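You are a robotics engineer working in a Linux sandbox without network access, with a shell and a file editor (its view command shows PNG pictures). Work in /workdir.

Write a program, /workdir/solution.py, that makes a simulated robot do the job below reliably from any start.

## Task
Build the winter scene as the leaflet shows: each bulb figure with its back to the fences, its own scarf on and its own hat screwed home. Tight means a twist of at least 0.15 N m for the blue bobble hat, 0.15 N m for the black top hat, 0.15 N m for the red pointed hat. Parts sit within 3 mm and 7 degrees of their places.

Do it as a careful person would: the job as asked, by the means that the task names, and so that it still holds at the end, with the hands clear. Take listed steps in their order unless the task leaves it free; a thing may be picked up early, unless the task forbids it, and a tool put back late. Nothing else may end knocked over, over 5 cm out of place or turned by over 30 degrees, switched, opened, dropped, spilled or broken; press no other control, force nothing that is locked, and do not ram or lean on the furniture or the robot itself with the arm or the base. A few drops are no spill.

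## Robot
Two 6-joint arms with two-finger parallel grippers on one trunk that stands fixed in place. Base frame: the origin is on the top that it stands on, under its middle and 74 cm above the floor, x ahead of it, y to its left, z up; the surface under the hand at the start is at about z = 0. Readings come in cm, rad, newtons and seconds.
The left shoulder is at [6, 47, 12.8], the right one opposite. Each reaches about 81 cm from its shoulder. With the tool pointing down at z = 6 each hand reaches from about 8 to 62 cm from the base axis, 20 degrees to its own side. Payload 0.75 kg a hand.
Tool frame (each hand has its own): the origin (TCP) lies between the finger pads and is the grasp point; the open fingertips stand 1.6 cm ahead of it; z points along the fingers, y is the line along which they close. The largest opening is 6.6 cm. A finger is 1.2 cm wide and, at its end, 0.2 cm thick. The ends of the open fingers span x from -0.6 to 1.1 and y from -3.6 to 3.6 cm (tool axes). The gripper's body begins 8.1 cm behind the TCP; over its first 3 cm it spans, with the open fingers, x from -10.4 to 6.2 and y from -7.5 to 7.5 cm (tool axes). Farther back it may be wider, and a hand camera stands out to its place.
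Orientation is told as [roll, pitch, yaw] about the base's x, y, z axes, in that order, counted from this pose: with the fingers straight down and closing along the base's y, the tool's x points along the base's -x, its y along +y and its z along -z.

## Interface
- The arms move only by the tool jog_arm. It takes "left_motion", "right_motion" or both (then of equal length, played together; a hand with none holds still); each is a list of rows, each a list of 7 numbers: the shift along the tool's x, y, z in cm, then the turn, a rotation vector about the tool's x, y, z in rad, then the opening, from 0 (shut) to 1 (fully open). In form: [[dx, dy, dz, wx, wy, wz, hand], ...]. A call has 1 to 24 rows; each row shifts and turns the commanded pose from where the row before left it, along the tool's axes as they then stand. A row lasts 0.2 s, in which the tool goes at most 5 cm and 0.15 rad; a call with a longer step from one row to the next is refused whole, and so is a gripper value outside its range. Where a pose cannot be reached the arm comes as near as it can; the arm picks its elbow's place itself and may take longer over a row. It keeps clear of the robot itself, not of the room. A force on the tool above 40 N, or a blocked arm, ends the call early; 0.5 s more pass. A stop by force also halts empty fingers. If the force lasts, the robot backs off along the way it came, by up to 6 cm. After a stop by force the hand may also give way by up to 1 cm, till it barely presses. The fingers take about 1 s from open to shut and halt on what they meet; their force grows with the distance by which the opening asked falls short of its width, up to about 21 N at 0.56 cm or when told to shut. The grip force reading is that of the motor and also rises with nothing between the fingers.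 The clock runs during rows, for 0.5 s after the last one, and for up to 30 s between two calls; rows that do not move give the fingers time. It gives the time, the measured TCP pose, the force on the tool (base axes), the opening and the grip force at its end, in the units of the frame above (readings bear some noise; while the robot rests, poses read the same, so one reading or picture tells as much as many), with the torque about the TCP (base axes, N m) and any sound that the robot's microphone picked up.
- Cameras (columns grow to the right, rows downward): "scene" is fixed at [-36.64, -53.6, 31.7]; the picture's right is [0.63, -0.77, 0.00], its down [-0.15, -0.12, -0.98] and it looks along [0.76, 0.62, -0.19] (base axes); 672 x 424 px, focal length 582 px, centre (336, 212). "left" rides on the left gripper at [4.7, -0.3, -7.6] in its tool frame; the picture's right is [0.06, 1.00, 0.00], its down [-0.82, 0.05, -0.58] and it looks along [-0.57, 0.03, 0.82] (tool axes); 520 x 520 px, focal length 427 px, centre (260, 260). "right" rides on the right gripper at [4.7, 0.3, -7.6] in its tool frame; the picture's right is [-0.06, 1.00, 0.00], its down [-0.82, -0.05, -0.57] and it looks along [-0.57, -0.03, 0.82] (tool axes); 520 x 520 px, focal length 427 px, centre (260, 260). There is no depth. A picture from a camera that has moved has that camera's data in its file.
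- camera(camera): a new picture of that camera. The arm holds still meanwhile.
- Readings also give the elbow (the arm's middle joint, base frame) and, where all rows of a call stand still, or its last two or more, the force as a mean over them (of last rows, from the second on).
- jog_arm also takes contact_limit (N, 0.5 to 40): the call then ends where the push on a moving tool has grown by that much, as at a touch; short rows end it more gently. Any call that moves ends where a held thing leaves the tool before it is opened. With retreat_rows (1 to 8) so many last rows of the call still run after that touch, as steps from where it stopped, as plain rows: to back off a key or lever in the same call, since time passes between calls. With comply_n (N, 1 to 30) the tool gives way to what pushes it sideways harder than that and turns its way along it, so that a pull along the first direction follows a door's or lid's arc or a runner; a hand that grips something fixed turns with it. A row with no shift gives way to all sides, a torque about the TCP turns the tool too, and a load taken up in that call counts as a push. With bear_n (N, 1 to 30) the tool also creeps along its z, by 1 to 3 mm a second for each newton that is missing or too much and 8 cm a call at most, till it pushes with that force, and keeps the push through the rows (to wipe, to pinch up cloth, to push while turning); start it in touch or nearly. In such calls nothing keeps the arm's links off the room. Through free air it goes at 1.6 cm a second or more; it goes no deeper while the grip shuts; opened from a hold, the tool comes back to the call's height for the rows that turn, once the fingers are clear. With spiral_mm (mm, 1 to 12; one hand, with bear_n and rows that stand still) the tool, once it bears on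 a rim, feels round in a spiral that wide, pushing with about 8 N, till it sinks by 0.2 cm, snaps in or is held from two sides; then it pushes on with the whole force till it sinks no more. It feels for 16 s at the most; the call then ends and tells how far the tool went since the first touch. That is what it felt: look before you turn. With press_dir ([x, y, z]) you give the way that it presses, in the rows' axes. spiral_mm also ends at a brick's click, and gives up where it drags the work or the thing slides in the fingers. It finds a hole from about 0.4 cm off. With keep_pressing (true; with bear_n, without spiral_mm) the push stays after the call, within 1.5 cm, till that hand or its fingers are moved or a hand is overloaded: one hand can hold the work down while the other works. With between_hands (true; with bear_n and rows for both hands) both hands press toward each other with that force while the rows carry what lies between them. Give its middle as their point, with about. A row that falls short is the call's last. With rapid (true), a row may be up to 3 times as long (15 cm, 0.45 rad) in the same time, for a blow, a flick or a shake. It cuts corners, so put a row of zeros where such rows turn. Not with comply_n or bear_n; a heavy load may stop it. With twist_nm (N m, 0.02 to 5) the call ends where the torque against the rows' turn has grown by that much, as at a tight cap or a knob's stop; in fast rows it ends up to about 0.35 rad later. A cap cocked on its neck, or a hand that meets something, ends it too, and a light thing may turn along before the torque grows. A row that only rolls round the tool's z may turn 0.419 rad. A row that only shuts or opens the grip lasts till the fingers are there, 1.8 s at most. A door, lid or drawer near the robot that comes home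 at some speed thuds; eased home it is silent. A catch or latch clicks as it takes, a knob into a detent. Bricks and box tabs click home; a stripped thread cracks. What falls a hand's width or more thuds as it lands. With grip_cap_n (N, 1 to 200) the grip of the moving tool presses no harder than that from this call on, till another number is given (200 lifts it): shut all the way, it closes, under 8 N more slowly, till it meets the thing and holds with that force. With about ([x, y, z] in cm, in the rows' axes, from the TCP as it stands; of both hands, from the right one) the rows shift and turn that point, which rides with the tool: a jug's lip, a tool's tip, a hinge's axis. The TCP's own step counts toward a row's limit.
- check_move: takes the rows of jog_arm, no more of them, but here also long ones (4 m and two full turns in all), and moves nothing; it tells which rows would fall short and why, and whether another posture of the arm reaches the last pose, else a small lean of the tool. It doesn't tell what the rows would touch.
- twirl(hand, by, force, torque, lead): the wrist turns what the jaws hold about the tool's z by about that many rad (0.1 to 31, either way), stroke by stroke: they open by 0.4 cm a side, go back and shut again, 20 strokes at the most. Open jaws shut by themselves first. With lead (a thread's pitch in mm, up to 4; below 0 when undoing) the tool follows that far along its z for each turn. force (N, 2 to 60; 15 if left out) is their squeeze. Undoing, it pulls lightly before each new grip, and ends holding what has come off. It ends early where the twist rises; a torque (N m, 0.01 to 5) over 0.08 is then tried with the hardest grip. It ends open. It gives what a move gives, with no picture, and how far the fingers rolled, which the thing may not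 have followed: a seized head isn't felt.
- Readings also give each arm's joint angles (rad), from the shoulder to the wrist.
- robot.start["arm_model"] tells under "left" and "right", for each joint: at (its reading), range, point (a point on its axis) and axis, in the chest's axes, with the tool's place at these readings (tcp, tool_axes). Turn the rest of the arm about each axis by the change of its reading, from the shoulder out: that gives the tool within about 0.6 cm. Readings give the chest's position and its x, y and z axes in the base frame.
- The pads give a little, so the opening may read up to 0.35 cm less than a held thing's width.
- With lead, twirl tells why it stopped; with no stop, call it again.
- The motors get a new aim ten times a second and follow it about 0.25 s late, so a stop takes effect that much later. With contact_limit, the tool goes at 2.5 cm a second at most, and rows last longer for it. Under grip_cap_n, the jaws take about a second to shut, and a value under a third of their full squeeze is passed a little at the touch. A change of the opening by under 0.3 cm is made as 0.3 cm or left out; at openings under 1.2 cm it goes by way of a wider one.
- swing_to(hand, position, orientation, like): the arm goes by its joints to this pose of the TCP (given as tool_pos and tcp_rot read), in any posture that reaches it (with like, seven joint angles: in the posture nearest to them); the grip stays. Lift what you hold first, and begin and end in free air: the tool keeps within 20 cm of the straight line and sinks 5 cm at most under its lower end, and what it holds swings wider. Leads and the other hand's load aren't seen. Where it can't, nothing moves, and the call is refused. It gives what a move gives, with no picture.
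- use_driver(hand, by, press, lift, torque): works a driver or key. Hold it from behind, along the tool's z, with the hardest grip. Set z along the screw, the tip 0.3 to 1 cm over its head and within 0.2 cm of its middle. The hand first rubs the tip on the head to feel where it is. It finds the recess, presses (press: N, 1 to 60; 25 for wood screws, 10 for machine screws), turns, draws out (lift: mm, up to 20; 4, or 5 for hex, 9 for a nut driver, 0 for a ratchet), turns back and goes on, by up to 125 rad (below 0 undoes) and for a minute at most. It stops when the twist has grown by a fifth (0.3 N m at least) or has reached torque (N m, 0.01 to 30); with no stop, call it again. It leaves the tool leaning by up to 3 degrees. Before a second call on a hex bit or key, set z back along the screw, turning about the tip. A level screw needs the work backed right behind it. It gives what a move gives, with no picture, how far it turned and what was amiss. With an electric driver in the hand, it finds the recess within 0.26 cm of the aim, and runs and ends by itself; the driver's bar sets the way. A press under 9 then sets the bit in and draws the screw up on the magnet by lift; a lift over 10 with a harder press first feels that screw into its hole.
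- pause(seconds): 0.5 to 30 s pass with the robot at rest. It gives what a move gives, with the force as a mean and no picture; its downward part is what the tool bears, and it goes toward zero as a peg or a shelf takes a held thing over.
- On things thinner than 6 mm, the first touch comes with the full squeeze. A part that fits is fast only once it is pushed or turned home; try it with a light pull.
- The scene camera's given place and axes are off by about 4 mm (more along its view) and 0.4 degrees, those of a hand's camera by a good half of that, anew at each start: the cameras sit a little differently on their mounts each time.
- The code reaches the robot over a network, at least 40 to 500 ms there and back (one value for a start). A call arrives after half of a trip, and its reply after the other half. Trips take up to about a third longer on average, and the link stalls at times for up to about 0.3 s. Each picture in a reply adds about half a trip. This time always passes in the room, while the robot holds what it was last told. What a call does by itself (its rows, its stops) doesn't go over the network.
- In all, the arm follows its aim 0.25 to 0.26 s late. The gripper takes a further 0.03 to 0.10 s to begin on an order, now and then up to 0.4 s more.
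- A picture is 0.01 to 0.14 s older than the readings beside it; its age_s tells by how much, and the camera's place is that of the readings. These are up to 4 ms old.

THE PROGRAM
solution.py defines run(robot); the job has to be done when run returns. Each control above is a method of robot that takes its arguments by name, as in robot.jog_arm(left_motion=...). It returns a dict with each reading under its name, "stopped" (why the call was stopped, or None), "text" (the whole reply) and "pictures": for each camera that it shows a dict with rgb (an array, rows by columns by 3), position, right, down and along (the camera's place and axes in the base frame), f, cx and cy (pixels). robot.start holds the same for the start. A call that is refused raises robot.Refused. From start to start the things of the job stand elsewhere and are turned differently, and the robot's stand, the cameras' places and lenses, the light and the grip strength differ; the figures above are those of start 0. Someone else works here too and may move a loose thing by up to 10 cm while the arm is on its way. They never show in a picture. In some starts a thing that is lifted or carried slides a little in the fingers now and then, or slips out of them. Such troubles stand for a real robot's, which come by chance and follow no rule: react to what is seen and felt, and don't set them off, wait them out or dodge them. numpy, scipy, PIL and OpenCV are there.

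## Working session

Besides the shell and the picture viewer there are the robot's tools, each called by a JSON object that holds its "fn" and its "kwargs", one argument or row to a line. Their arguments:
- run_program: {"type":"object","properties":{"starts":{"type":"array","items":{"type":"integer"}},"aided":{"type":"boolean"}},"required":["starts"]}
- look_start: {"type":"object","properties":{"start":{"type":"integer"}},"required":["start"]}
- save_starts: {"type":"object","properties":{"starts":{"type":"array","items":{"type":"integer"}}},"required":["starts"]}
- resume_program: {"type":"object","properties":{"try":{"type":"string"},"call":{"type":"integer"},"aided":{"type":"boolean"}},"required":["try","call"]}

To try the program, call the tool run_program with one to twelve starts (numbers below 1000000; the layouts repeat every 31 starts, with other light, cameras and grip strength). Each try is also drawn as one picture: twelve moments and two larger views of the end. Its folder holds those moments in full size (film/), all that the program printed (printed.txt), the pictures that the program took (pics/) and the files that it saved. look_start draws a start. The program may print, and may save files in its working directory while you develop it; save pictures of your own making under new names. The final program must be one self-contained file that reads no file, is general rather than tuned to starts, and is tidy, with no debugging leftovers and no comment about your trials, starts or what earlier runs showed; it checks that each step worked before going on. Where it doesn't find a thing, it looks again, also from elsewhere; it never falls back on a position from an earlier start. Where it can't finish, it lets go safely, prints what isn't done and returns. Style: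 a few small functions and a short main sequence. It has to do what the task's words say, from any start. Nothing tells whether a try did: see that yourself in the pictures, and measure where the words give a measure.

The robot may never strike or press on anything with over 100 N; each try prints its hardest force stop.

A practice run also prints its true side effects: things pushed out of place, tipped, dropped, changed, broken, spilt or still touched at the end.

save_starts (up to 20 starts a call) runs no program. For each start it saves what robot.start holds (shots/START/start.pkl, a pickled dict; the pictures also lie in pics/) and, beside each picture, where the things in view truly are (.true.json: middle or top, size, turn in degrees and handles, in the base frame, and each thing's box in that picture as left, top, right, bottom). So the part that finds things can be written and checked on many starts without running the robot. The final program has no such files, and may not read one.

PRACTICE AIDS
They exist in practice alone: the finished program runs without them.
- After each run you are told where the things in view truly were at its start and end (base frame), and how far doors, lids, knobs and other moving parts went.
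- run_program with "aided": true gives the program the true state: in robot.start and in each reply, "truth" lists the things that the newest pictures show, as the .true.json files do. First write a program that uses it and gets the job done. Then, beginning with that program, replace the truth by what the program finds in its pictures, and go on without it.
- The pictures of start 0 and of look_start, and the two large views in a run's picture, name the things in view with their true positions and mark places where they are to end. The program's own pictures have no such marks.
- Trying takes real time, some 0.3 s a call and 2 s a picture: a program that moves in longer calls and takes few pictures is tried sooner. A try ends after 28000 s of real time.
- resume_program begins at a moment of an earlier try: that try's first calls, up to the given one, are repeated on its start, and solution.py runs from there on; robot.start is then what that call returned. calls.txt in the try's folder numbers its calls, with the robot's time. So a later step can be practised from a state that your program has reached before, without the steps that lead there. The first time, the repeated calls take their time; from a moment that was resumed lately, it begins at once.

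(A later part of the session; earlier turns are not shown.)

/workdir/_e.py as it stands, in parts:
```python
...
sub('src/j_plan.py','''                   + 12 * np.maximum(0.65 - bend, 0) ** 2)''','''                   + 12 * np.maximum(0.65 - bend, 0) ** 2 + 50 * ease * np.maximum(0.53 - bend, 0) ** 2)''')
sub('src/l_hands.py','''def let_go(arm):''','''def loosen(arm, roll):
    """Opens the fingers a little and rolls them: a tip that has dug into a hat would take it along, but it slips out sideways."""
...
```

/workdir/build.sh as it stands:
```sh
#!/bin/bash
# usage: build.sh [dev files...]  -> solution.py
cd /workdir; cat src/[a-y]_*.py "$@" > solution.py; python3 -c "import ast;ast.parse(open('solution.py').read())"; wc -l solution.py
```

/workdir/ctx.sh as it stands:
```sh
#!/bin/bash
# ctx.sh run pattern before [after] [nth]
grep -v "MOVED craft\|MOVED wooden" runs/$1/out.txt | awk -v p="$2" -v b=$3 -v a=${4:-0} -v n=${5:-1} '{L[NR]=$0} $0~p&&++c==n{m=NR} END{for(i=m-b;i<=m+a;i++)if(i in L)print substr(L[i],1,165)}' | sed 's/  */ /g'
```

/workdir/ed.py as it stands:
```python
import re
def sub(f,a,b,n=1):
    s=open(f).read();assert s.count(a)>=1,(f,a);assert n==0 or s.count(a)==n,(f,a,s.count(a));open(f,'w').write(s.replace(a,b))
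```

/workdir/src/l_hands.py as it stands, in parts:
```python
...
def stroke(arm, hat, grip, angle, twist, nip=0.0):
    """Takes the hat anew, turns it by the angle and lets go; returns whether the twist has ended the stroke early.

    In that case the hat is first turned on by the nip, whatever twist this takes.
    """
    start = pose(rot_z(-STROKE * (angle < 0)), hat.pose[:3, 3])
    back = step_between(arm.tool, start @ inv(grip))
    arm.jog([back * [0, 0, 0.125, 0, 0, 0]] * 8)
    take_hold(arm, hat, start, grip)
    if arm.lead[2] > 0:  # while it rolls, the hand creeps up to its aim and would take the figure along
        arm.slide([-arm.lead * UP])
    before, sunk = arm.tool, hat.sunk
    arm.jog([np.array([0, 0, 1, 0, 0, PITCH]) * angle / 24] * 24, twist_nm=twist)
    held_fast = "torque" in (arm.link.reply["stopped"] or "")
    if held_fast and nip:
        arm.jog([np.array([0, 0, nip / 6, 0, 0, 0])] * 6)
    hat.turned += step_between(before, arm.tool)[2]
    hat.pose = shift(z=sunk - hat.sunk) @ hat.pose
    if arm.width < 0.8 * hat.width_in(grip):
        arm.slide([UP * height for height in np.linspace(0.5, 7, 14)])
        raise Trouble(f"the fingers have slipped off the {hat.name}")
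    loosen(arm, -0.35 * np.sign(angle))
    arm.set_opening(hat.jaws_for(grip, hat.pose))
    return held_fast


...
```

```bash
cd /workdir && for r in 095 096 099; do echo $r; grep -h "of 0.42" runs/${r}_*/out.txt | awk '{print $3,$9,$(NF-1),$NF}' | tr -d "'\],[" | sort | awk '{printf "%s %s %s | ", $1,$2,$3} END{print ""}'; done; grep -c "JOIN" runs/09[569]*/out.txt | grep -v ":0"; grep -h -B12 -E "MOVED (elf|snowman|penguin) bulb.*6\.5\].*-> " runs/0[89]*/out.txt | grep -E "of 0.42|MOVED (elf|snow|peng)" | cut -c1-150
```

```text
095
0.02 True w3.50 | 0.03 True w3.50 | 0.04 True w3.36 | 0.06 True w3.36 | 0.06 True w3.47 | 0.07 True w3.46 | 0.10 True w3.49 | 0.14 True w3.35 | 0.14 True w3.48 | 0.15 True w3.44 | 0.18 True w3.33 | 0.18 True w3.48 | 0.18 True w3.48 | 0.19 True w3.45 | 0.19 True w3.49 | 0.20 True w3.34 | 0.20 True w3.35 | 0.22 True w3.33 | 0.22 True w3.46 | 0.22 True w3.47 | 0.23 True w3.43 | 0.24 True w3.33 | 0.25 True w3.35 | 0.27 True w3.33 | 0.28 True w3.33 | 0.28 True w3.36 | 0.28 True w3.37 | 0.28 True w3.38 | 0.29 True w3.33 | 0.29 True w3.39 | 0.30 True w3.32 | 0.30 True w3.32 | 0.30 True w3.44 | 0.34 True w3.36 | 0.35 True w3.33 | 0.39 True w3.33 | 0.40 False w3.32 | 0.40 False w3.33 | 0.40 False w3.33 | 0.40 False w3.33 | 0.40 False w3.36 | 0.40 False w3.37 | 0.40 False w3.37 | 0.41 False w3.32 | 0.41 False w3.35 | 0.41 False w3.36 | 0.41 False w3.38 | 
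096
0.01 True w3.42 | 0.01 True w3.42 | 0.02 True w3.33 | 0.02 True w3.43 | 0.02 True w3.44 | 0.02 True w3.45 | 0.02 True w3.46 | 0.02 True w3.46 | 0.02 True w3.48 | 0.02 True w3.48 | 0.03 True w3.34 | 0.03 True w3.46 | 0.03 True w3.47 | 0.03 True w3.47 | 0.03 True w3.47 | 0.03 True w3.48 | 0.03 True w3.50 | 0.04 True w3.33 | 0.05 True w3.35 | 0.05 True w3.35 | 0.05 True w3.44 | 0.06 True w3.49 | 0.07 True w3.32 | 0.08 True w3.36 | 0.08 True w3.50 | 0.09 True w3.33 | 0.11 True w3.33 | 0.13 True w3.35 | 0.14 True w3.37 | 0.14 True w3.38 | 0.15 True w3.33 | 0.16 True w3.32 | 0.16 True w3.33 | 0.17 True w3.38 | 0.18 True w3.33 | 0.18 True w3.33 | 0.18 True w3.48 | 0.19 True w3.37 | 0.19 True w3.46 | 0.19 True w3.46 | 0.20 True w3.47 | 0.21 True w3.35 | 0.21 True w3.35 | 0.21 True w3.37 | 0.22 True w3.34 | 0.23 True w3.33 | 0.23 True w3.34 | 0.23 True w3.36 | 0.24 True w3.33 | 0.24 True w3.37 | 0.25 True w3.33 | 0.25 True w3.33 | 0.26 True w3.46 | 0.27 True w3.33 | 0.28 True w3.38 | 0.29 True w3.36 | 0.29 True w3.42 | 0.30 True w3.37 | 0.31 True w3.33 | 0.31 True w3.39 | 0.31 True w3.48 | 0.32 True w3.33 | 0.32 True w3.46 | 0.35 True w3.36 | 0.37 True w3.33 | 0.37 True w3.33 | 0.39 True w3.33 | 0.39 True w3.33 | 0.39 True w3.34 | 0.39 True w3.35 | 0.40 False w3.33 | 0.40 False w3.33 | 0.40 True w3.36 | 0.41 False w3.35 | 0.41 False w3.37 | 0.41 False w3.38 | 0.42 False w3.35 | 
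099
0.01 True w3.34 | 0.01 True w3.34 | 0.01 True w3.35 | 0.01 True w3.40 | 0.01 True w3.46 | 0.02 True w3.35 | 0.02 True w3.45 | 0.02 True w3.49 | 0.02 True w3.49 | 0.03 True w3.34 | 0.03 True w3.41 | 0.03 True w3.48 | 0.03 True w3.49 | 0.04 True w3.33 | 0.04 True w3.34 | 0.04 True w3.35 | 0.04 True w3.37 | 0.05 True w3.34 | 0.09 True w3.35 | 0.12 True w3.33 | 0.12 True w3.36 | 0.13 True w3.35 | 0.13 True w3.35 | 0.15 True w3.33 | 0.15 True w3.33 | 0.18 True w3.34 | 0.18 True w3.48 | 0.19 True w3.33 | 0.20 True w3.50 | 0.22 True w3.33 | 0.22 True w3.37 | 0.23 True w3.33 | 0.24 True w3.33 | 0.24 True w3.33 | 0.24 True w3.46 | 0.25 True w3.33 | 0.26 True w3.41 | 0.27 True w3.34 | 0.27 True w3.47 | 0.28 True w3.37 | 0.29 True w3.33 | 0.30 True w3.33 | 0.30 True w3.44 | 0.30 True w3.48 | 0.31 True w3.33 | 0.31 True w3.44 | 0.31 True w3.48 | 0.32 True w3.33 | 0.33 True w3.34 | 0.33 True w3.45 | 0.34 True w3.33 | 0.35 True w3.33 | 0.35 True w3.35 | 0.36 True w3.35 | 0.36 True w3.48 | 0.37 True w3.40 | 0.38 True w3.33 | 0.38 True w3.35 | 0.38 True w3.37 | 0.39 True w3.37 | 0.40 False w3.33 | 0.40 False w3.33 | 0.40 False w3.34 | 0.40 False w3.34 | 0.40 False w3.35 | 0.40 False w3.46 | 0.40 True w3.35 | 0.40 True w3.38 | 0.41 False w3.34 | 0.41 False w3.37 | 0.41 False w3.42 | 0.41 True w3.35 | 0.41 True w3.43 | 0.42 True w3.33 | 0.43 True w3.34 | 0.44 True w3.33 | 0.45 True w3.34 | 0.47 True w3.35 | 0.49 True w3.33 | 0.50 True w3.35 | 
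runs/099_start243/out.txt:1
runs/099_start251/out.txt:1
 1536   !!MOVED snowman bulb [33.5, -6.7, 6.5] 15.0 0 -> [33.1, -6.8, 6.5] 16.0 5
 1536   !!MOVED elf bulb [42.2, -4.1, 6.5] 18.0 0 -> [39.7, -4.8, 6.2] 17.0 34
 1055   !!MOVED penguin bulb [39.1, 9.6, 6.5] -169.0 0 -> [39.2, 9.7, 8.2] -172.0 2
  875   !!MOVED penguin bulb [34.2, 3.5, 6.5] 135.0 0 -> [35.6, 2.9, 7.6] 142.0 0
 1070   !!MOVED penguin bulb [39.1, 9.6, 6.5] -169.0 0 -> [39.1, 9.4, 8.5] -171.0 1
 2380   !!MOVED snowman bulb [30.3, 7.9, 6.5] -169.0 0 -> [30.1, 7.7, 9.0] -169.0 1
 3244   !!MOVED elf bulb [21.4, 6.2, 6.5] -169.0 0 -> [21.4, 6.1, 7.0] -169.0 0
 1050   !!MOVED penguin bulb [39.1, 9.6, 6.5] -169.0 0 -> [39.1, 9.5, 9.3] -171.0 2
 1653   turned 0.21 of 0.42 -> 12.9 left True ['! w3.43 tq-0.09', '! w3.33 tq0.05']
 1764   !!MOVED snowman bulb [30.3, 7.9, 6.5] -169.0 0 -> [30.2, 7.7, 9.4] -169.0 2
 2162   !!MOVED elf bulb [21.3, 6.2, 6.5] -169.0 0 -> [21.4, 6.1, 7.0] -170.0 1
 2231   !!MOVED elf bulb [21.1, 6.4, 8.7] -170.0 2 -> [21.3, 6.1, 8.5] -169.0 2
 2296   !!MOVED penguin bulb [39.1, 9.6, 6.5] -172.0 0 -> [38.7, 9.0, 6.5] -168.0 0
 2296   !!MOVED snowman bulb [30.2, 7.9, 6.5] -170.0 0 -> [30.0, 6.7, 6.5] -167.0 0
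  752   !!MOVED snowman bulb [27.0, 11.4, 6.5] -25.0 4 -> [26.7, 11.6, 6.5] -24.0 1
 1372   turned 0.29 of 0.42 -> 12.9 left True ['! w3.33 tq-0.04', '! w3.42 tq0.00']
 1382   !!MOVED penguin bulb [17.9, 13.6, 6.5] -39.0 0 -> [18.0, 14.0, 6.5] -42.0 0
 1881   turned 0.19 of 0.42 -> 12.7 right True ['! w3.33 tq-0.04', '! w3.45 tq-0.01']
 1891   !!MOVED snowman bulb [34.1, -7.1, 6.5] 15.0 0 -> [33.9, -7.5, 6.5] 14.0 0
 1891   !!MOVED elf bulb [42.7, -4.4, 6.5] 17.0 0 -> [42.6, -5.0, 6.5] 14.0 0
 2756   !!MOVED penguin bulb [34.2, 3.7, 6.5] 134.0 0 -> [34.7, 4.2, 6.6] 135.0 9
 1401   !!MOVED elf bulb [34.8, 7.8, 6.5] -25.0 0 -> [34.4, 6.9, 6.6] -25.0 11
```

```bash
cd /workdir && grep -nE "==|Trying|!!|NOT HOME|BLOCKED|put_away|plan|home|retrieve" runs/099_start243/out.txt | awk '$2>2100 || /Trying/' | cut -c1-200 | head -70
```

```text
38:Trying again: the right arm was stopped on its way.
39:Trying again: the snowman has slipped out of the fingers.
219: 2202   BLOCKED d[-0.3   0.05  1.04] t1.4 y-0.2
225: 2253   NOT HOME d[-0.01 -0.03  0.69] t0.4 y0.0 [  5.6 -11.    8. ] 0.72
230: 2300   BLOCKED d[-0.04 -0.06  0.79] t0.2 y0.3
236: 2356   NOT HOME d[-0.03 -0.04  0.71] t0.4 y0.3 [  5.4 -12.3   8.9] 0.72
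241: 2394   NOT HOME d[-0.1  -0.04  0.64] t1.1 y-0.2 [  5.1 -11.7   7.8] 0.72
246: 2431   BLOCKED d[-0.06 -0.05  0.82] t0.7 y-0.0
251: 2483   BLOCKED d[-0.22  0.19  1.14] t0.1 y0.3
257: 2530   BLOCKED d[-0.09 -0.05  1.  ] t0.6 y0.1
262: 2573   NOT HOME d[-0.04 -0.02  0.72] t0.6 y0.3 [  6.8 -13.5   5.9] 0.72
267: 2609   BLOCKED d[-0.23  0.05  1.08] t0.7 y0.1
268:Trying again: the left fence does not go into its place.
271: 2637   !!  [' row 3 (row 3: the arm is stretched; short by 0.3 cm and 0.017 rad)'] [(array([ 1.1 ,  1.05,  0.3 ,  0.15,  2.06, -2.79]), array([28., -1., 10.]), array([-3. ,  7.5, -0.3]))] advance
272: 2642   !!  [' row 1 (row 1: the arm is stretched; short by 0.9 cm and 0.0 rad)'] [(array([ 1.1 ,  1.08,  0.3 ,  0.16,  2.08, -2.8 ]), array([27., -1.,  8.]), array([ 2.9, -6.8,  1. ]))] advance
273:Trying again: the left arm does not bring the left fence over its place.
277: 2687   !!  [' row 1 (row 1: the arm is stretched; short by 0.7 cm and 0.0 rad)'] [(array([ 1.09,  1.13,  0.2 ,  0.17,  2.14, -2.79]), array([27., -1.,  9.]), array([0. , 2. , 1.1]))] advance
278:Trying again: the left arm does not bring the left fence over its place.
279: 2687  put_away
282: 2729  home d[-0.09 -0.08  0.04] t0.8 y-0.6 [-1.6  6.2  5.3] 0.72
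284: 2756   !!MOVED penguin bulb [34.2, 3.7, 6.5] 134.0 0 -> [34.7, 4.2, 6.6] 135.0 9
285: 2756   !!MOVED yellow scarf ring [34.2, 3.6, 7.4] -82.0 4 -> [34.9, 4.3, 7.6] -81.0 9
286: 2756   !!MOVED blue bobble hat [34.2, 3.7, 12.4] 168.0 0 -> [35.4, 4.9, 12.4] 168.0 9
290: 2783  == bobble hat 4 cpu222 real1743 mem417 call1229
292: 2800   retrieve
299: 2825   !!JOIN bring_back bobble hat
300: 2825  == penguin 3 cpu231 real1767 mem417 call1245
304: 2854   plan left p0 @[ 0.   0.  11.1] in
307: 2879   !!MOVED yellow scarf ring [34.9, 4.3, 7.6] -81.0 9 -> [34.7, 4.1, 10.0] -83.0 8
308: 2879   !!MOVED blue bobble hat [35.4, 4.9, 12.4] 168.0 9 -> [35.2, 4.7, 14.9] 167.0 9
309: 2892   !!MOVED yellow scarf ring [34.7, 4.1, 10.0] -83.0 8 -> [34.4, 3.6, 9.9] -85.0 2
310: 2892   !!MOVED blue bobble hat [35.2, 4.7, 14.9] 167.0 9 -> [34.3, 3.8, 14.8] 165.0 1
315: 2924   home d[-0.27  0.14  0.02] t1.2 y0.0 [ 5.8 -6.7 10. ] 3.34
317: 2936  == penguin 4 cpu239 real1817 mem417 call1298
318: 2940   !!MOVED yellow scarf ring [34.4, 3.7, 10.0] -85.0 2 -> [34.2, 3.5, 7.4] -84.0 4
319: 2940   !!MOVED blue bobble hat [34.3, 3.8, 14.9] 165.0 1 -> [34.1, 3.6, 12.4] 166.0 0
323: 2954  == yellow scarf 3 cpu242 real1826 mem417 call1307
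326: 2976  == bobble hat 5 cpu245 real1835 mem417 call1315
328: 2986  == right fence 1 cpu245 real1838 mem417 call1319
335: 3016   plan left p0 @[0.  0.  5.2] in
342: 3099   home d[0.01 0.09 0.  ] t0.6 y0.1 [-0.2  0.3 15. ] 0.72
343: 3104  == right fence 2 cpu264 real1893 mem417 call1367
346: 3119  == left fence 2 cpu268 real1901 mem417 call1373
349: 3138   plan right p40 @[-3.1  0.   4.9] in
356: 3205   home d[ 0.05 -0.15  0.08] t0.6 y0.0 [1.8 0.1 8.5] 0.72
357: 3210  == left fence 3 cpu276 real1940 mem417 call1416
360: 3220  == left tree 1 cpu279 real1946 mem417 call1421
362: 3233   plan left p10 @[-0.   0.   7.7] in
370: 3310   BLOCKED d[-0.22 -0.04  1.11] t0.5 y-0.0
375: 3345   BLOCKED d[-0.22 -0.09  1.13] t1.0 y0.3
380: 3393   BLOCKED d[-0.22 -0.11  1.12] t0.5 y0.4
386: 3428   home d[-0.07 -0.02  0.01] t0.5 y-0.5 [ 4.9 -9.4  8.3] 2.24
387: 3434  == left tree 2 cpu287 real2030 mem417 call1518
389: 3444  == right tree 1 cpu288 real2034 mem417 call1522
391: 3459   plan left p10 @[0.  0.  7.7] in
398: 3530   home d[-0.06  0.23 -0.05] t0.8 y0.1 [ 0.6 -1.4 15.9] 2.24
399: 3536  == right tree 2 cpu292 real2069 mem417 call1568
```

```bash
cd /workdir && ./ctx.sh 099_start243 "right arm was stopped" 14 6 | cut -c1-230; cat src/f_move.py
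```

```text
 316 base s0.99 n325 d[-0.02 0.01 -0. ] t0.0 y0.0
 316 load [43, 44, 45] s0.64 n259 d[-0.23 0.34 0.4 ] t2.2 y-0.9 Tmm[-0.7 -0.9 0.3] tilt 2/3 yaw1
 336 lineup 21s d[-0.06 -0.02 0.05] t0.3 y0.2
 341 sinktrace True penguin bend 0.99 -0.21,-0.02,-0.37 -0.18,-0.04,-0.37 -0.06,-0.06,-0.43 -0.08,-0.07,-0.70
 348 home d[-0.08 0.01 0.06] t0.4 y0.0 [ 1.9 -2.8 6.3] 2.55
 354 == penguin 2 cpu86 real552 mem417 call138
 368 near [46, 47] m0.89(l0.24 s0.65 n191) face Terr[ 0.11 0.11 -0.22] tilt 0/0 yaw4 | d[ 0.04 -0.12 -0.16] t0.0 y2.9
 368 find penguin [46, 47] m0.66(l0.09 s0.57 n169) Terr[-0.13 -0.02 -0.32] tilt 6/0 yaw-41
 368 == snowman 1 cpu87 real561 mem417 call144
 384 near [48, 49] m1.25(l0.39 s0.86 n266) face Terr[-0.22 0.1 -0.1 ] tilt 0/0 yaw-1 
 384 plan left p0 @[ 0. 0. 10.2] in
 390 last 50 m0.78(l0.36 s0.75 n83) [ 0.02 -0. 0. ] Terr[-0.2 0.09 -0.1 ] tilt 0/0 yaw-1
 396 grasp left 2.47 [-0.01 0.04 -0.11]
 400 !! stopped in row 1 (left hand): the held thing left the tool; [] [(array([ 0.66, 0.71, 0.86, 0.57, 1.53, -2.08]), array([43., -5., 16.]), array([4.7, 4
Trying again: the right arm was stopped on its way.
Trying again: the snowman has slipped out of the fingers.
 418 review
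 443 near penguin [53, 54, 55, 56] m0.81(l0.21 s0.60 n232) face Terr[ 0.06 0.11 -0.28] tilt 0/0 yaw-2 | d[ 0.07 -0.09 -0.22] t0.0 y-3.4
 443 == elf 1 cpu93 real597 mem417 call175
 457 near [57, 58] m1.05(l0.33 s0.72 n216) Terr[-0.45 0.16 -0.19] tilt 0/0 yaw9 
 457 plan left p0 @[ 0. 0. 10.2] in


# ---------------------------------------------------------------- moving among things

LOOKING_AXES = [hand_axes(*angles) for angles in grid(np.arange(0, 360, 20), np.arange(-75, 76, 15), (-20, 0, 20)) * DEG]


def gap_between(moving, fixed, enough=5.0):
    """The least distance from the moving pieces to the fixed ones, up to what is enough."""
    for shape, T in moving:
        middle = carry(T, shape.middle)
        near = [(s, S) for s, S in fixed if length(carry(S, s.middle) - middle) < s.radius + shape.radius + enough]
        points = carry(T, shape.points) if near else None
        for other, S in near:
            local = (points - S[:3, 3]) @ S[:3, :3]
            local = local[(np.abs(local - other.middle) < other.half + max(enough, 0)).all(1)]
            enough = min(enough, other.distance(local).min(initial=enough))
    return enough


def lowest(pieces):
    """The height of the pieces' lowest point, leaving out the limbs."""
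    return min(T[2, 3] + (shape.points @ T[2, :3]).min() for shape, T in pieces if shape is not LIMB)


def straight(chain, A, B, step=1.0):
    """Joint angles along the straight way between two tool poses."""
    way = step_between(A, B)
    count = 1 + int(max(length(way[3:]) / step, length(way[:3]) / 0.1))
    return [chain.solve(nudged(A, way * (k + 1) / count)) for k in range(count)]


def joint_distance(a, b):
    """About the longest way that a point of the hand travels between two postures."""
    return length((a - b) * [50, 50, 40, 22, 22, 11])


def route(arm, goal, obstacles, margin, height=13.0):
    """Postures that lead to the goal by free air: clear of the obstacles and well above the table."""
    ends = [arm.q, goal]

    def room_at(q):
        pieces = arm.pieces(q)
        return np.array([gap_between(pieces, obstacles, margin), min(lowest(pieces[:3]), lowest(pieces) + height / 2)])

    rooms = [room_at(q) for q in ends]

    def free(q):
        """Near its ends the way may be about as tight and as low as they are."""
        near_ends = [room - 0.1 + np.array([0.05, 0.25]) * joint_distance(q, end) for room, end in zip(rooms, ends)]
        return (room_at(q) >= np.min([(margin, height), *near_ends], 0)).all()

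    def open_way(a, b):
        shares = np.linspace(0, 1, 2 + int(joint_distance(a, b) / 2.5))[1:]
        return all(free(a + (b - a) * s) for s in np.random.default_rng(0).permutation(shares))

    def stops_near(q):
        """The posture itself, then ever more raised and drawn back ones that can be reached from it."""
        yield q
        T, inward = arm.chain.tool(q), unit(arm.chain.shoulder - arm.chain.tool(q)[:3, 3]) * [1, 1, 0]
        for up, back, tip in ((6, 0, 0), (6, 0, 0.3), (6, 4, 0), (12, 5, 0), (12, 0, 0.5), (12, 12, 0), (20, 10, 0.4),
                              (2, 12, 0), (25, 20, 0.5)):
            stop = arm.chain.solve(pose(rot(tip * np.cross(UP, inward)) @ T[:3, :3], T[:3, 3] + up * UP + back * inward))
            stop = arm.chain.eased(q + wrap(stop - q))
            if open_way(q, stop):
                yield stop

    firsts, lasts = [], []
    for first, last in itertools.zip_longest(stops_near(ends[0]), stops_near(goal)):
        known = len(firsts), len(lasts)
        firsts += [] if first is None else [first]
        lasts += [] if last is None else [last]
        for (i, a), (j, b) in itertools.product(enumerate(firsts), enumerate(lasts)):
            if (i >= known[0] or j >= known[1]) and open_way(a, b):
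                return [a] * (i > 0) + [b] * (j > 0) + [goal]
    return None


def travel(scene, arm, goal):
    """Takes the arm to a posture by free air, slowly where that is narrow; returns whether it got there."""
    for margin, pace in ((2.5, 3.5), (1.5, 1.5)):
        stops = route(arm, goal, scene.obstacles(arm), margin)
        if stops:
            break
    else:
        return False
    arm.booked = []
    if not arm.follow([q for stop in stops for q in (stop, stop, stop)], pace):
        if scene.link.reply["stopped"]:
            raise Trouble(f"the {arm.side} arm was stopped on its way")
        return False
    arm.learn()
    return True


def park(scene, arm):
    """Draws the arm back to its own side; returns whether it got there."""
    homes = (pose(hand_axes(0, -20 * DEG), (32, side * arm.chain.shoulder[1], z)) for side, z in ((0.95, 30), (0.8, 36)))
    return any(travel(scene, arm, arm.chain.solve(home)) for home in homes)


def go_to(scene, arm, goal, later=()):
    """Takes the arm to a posture, and the other arm out of its way, also for the postures that come later."""
    mate = scene.other(arm)
    mate.booked = []
    in_the_way = not mate.load and min(gap_between(arm.pieces(q), mate.pieces(), 4) for q in (goal, *later)) < 4
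    if in_the_way or not travel(scene, arm, goal):
        if mate.load or not (park(scene, mate) and travel(scene, arm, goal)):
            raise Trouble(f"the {arm.side} arm finds no way")
    for _ in range(3):
        if joint_distance(arm.q, goal) > 0.6:
            arm.follow([goal], still=1)
            arm.learn()
    arm.booked = list(later)


def glide(arm, T, pace=1.0, **options):
    """Moves the tool in a straight line."""
    return arm.follow(straight(arm.chain, arm.tool, T, pace), 1.5 * pace, **options)


def ease_to(arm, T, legs=(0.4, 0.7, 1)):
    """Glides to a pose in legs that take up what the joints lag; returns False where something is in the way."""
    start = arm.tool
    for share in legs:
        goal = nudged(start, share * step_between(start, T))
        glide(arm, goal, 0.7, still=1)
        if length(step_between(arm.tool, goal)[3:]) > 1.1:
            return False
        arm.learn()
    return True


def edge_to(arm, T):
    """Takes up, by small steps of the aim, what the tool still lacks to a pose; above all, it is not to be too deep."""
    most = np.repeat((0.08, 1.0), 3)
    for _ in range(8):
        miss = step_between(arm.tool, T)
        if length(arm.lead) > 1.4 or (length(miss[:3]) < 2 * DEG and length(miss[3:]) < 0.35 and miss[5] > -0.2):
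            return
        arm.jog([np.clip(miss, -most, most)])


def viewpoints(arm, target, distance):
    """Postures, with the camera's place, that have the target just clear of the fingertips."""
    sight = carry(arm.lens, distance * unit(np.array([0, -0.22, 1.0])))
    tools = np.array([pose(R, target - R @ sight) for R in LOOKING_AXES])
    postures = arm.chain.solve(tools)
    within = (arm.chain.eased(postures) == postures).all(1)
    return zip(postures[within], (tools @ arm.lens)[within, :3, 3])


def look(scene, arm, points, distances=(30,), slope=60 * DEG, earlier=(), without=(), floor=13.0):
    """Takes a picture of the points from a clear place, looking down at about the slope and unlike the earlier views."""
    points = np.atleast_2d(points)
    target, obstacles, options, here = points.mean(0), scene.obstacles(arm), [], arm.q
    screens = scene.screens(arm, without)
    if arm.opening < OPENING:
        arm.set_opening(OPENING)
    for rank, distance in enumerate(distances):
        for q, eye in viewpoints(arm, target, distance):
            way = unit(eye - target)
            alike = sum(np.exp(-(length(way - unit(view.eye - target)) / 0.8) ** 2) for view in earlier)
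            cost = 2 * (np.arcsin(way[2]) - slope) ** 2 + 3 * alike + 0.15 * rank + joint_distance(q, here) / 300
            options.append((cost, q, eye))
    good = []
    for cost, q, eye in sorted(options, key=lambda option: option[0]):
        if len(good) > 3 and cost > good[3][0]:
            break
        if lowest(arm.pieces(q)) > floor and gap_between(arm.pieces(q), obstacles, 2.5) >= 2.5:
            covered = hidden(eye, points, screens).mean()
            good = sorted(good + [(cost + 3 * covered, q)] * int(covered < 0.8), key=lambda option: option[0])
    for _, q in good[:8]:
        if travel(scene, arm, q):
            return scene.picture(arm)
    return None
```

```bash
cd /workdir && python3 - <<'E'
from ed import sub
sub('src/l_hands.py','''    In that case the hat is first turned on by the nip, whatever twist this takes.
''','''    If it has, the hat is still turned on by the nip before it is let go, so that it bears firmly on its seat.
''')
E
./build.sh src/z_main.py; cp solution.py old/solution_2030.py; diff old/solution_1745.py solution.py; grep -nE "truth|open\(|pickle|import " solution.py; python3 -m pyflakes solution.py 2>&1 | head
```

```text
2375 solution.py
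567c567
<         if thing and not self.opening and (reported or self.width < 0.55 * thing.width_in(self.grip)):
---
>         if thing and not self.opening and (reported or self.width < 0.55 * thing.width_in(self.grip) - 0.2):
1431,1432c1431,1432
<     tiers = Pinch((0, 0, 7.7), 2.25), Pinch((0, 0, 3.45), 3.85)
<     trees = [Thing(f"{name} tree", TREE, plaque, (12.5 * side, 4, 0.7), pinches=tiers, stands=False, tilts=(75, 102))
---
>     tiers, trunk = (Pinch((0, 0, 7.7), 2.25), Pinch((0, 0, 3.45), 3.85)), Pinch((0, 0, 1.4), 0.75, False)
>     trees = [Thing(f"{name} tree", TREE, plaque, (12.5 * side, 4, 0.7), pinches=(*tiers, trunk), stands=False, tilts=(75, 102))
2217,2218c2217,2221
< def stroke(arm, hat, grip, angle, twist):
<     """Takes the hat anew, turns it by the angle and lets go; returns whether the twist has ended the stroke early."""
---
> def stroke(arm, hat, grip, angle, twist, nip=0.0):
>     """Takes the hat anew, turns it by the angle and lets go; returns whether the twist has ended the stroke early.
> 
>     If it has, the hat is still turned on by the nip before it is let go, so that it bears firmly on its seat.
>     """
2227a2231,2232
>     if held_fast and nip:
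>         arm.jog([np.array([0, 0, nip / 6, 0, 0, 0])] * 6)
2244c2249,2250
<         fast = stroke(arm, hat, grip, STROKE, SEATED) and any(stroke(arm, hat, grip, 0.42, twist) for twist in (TIGHT, TIGHT, ENOUGH))
---
>         seated = stroke(arm, hat, grip, STROKE, SEATED)
>         fast = seated and any(stroke(arm, hat, grip, 0.42, twist, nip=0.12) for twist in (TIGHT, TIGHT, ENOUGH))
5:import itertools
6:from contextlib import suppress
7:from copy import copy
8:from dataclasses import dataclass, field
9:from functools import cached_property
11:import cv2
12:import numpy as np
13:from scipy.optimize import least_squares
14:from scipy.spatial import ConvexHull, KDTree
15:from scipy.spatial.transform import Rotation
python3.13: No module named pyflakes
```

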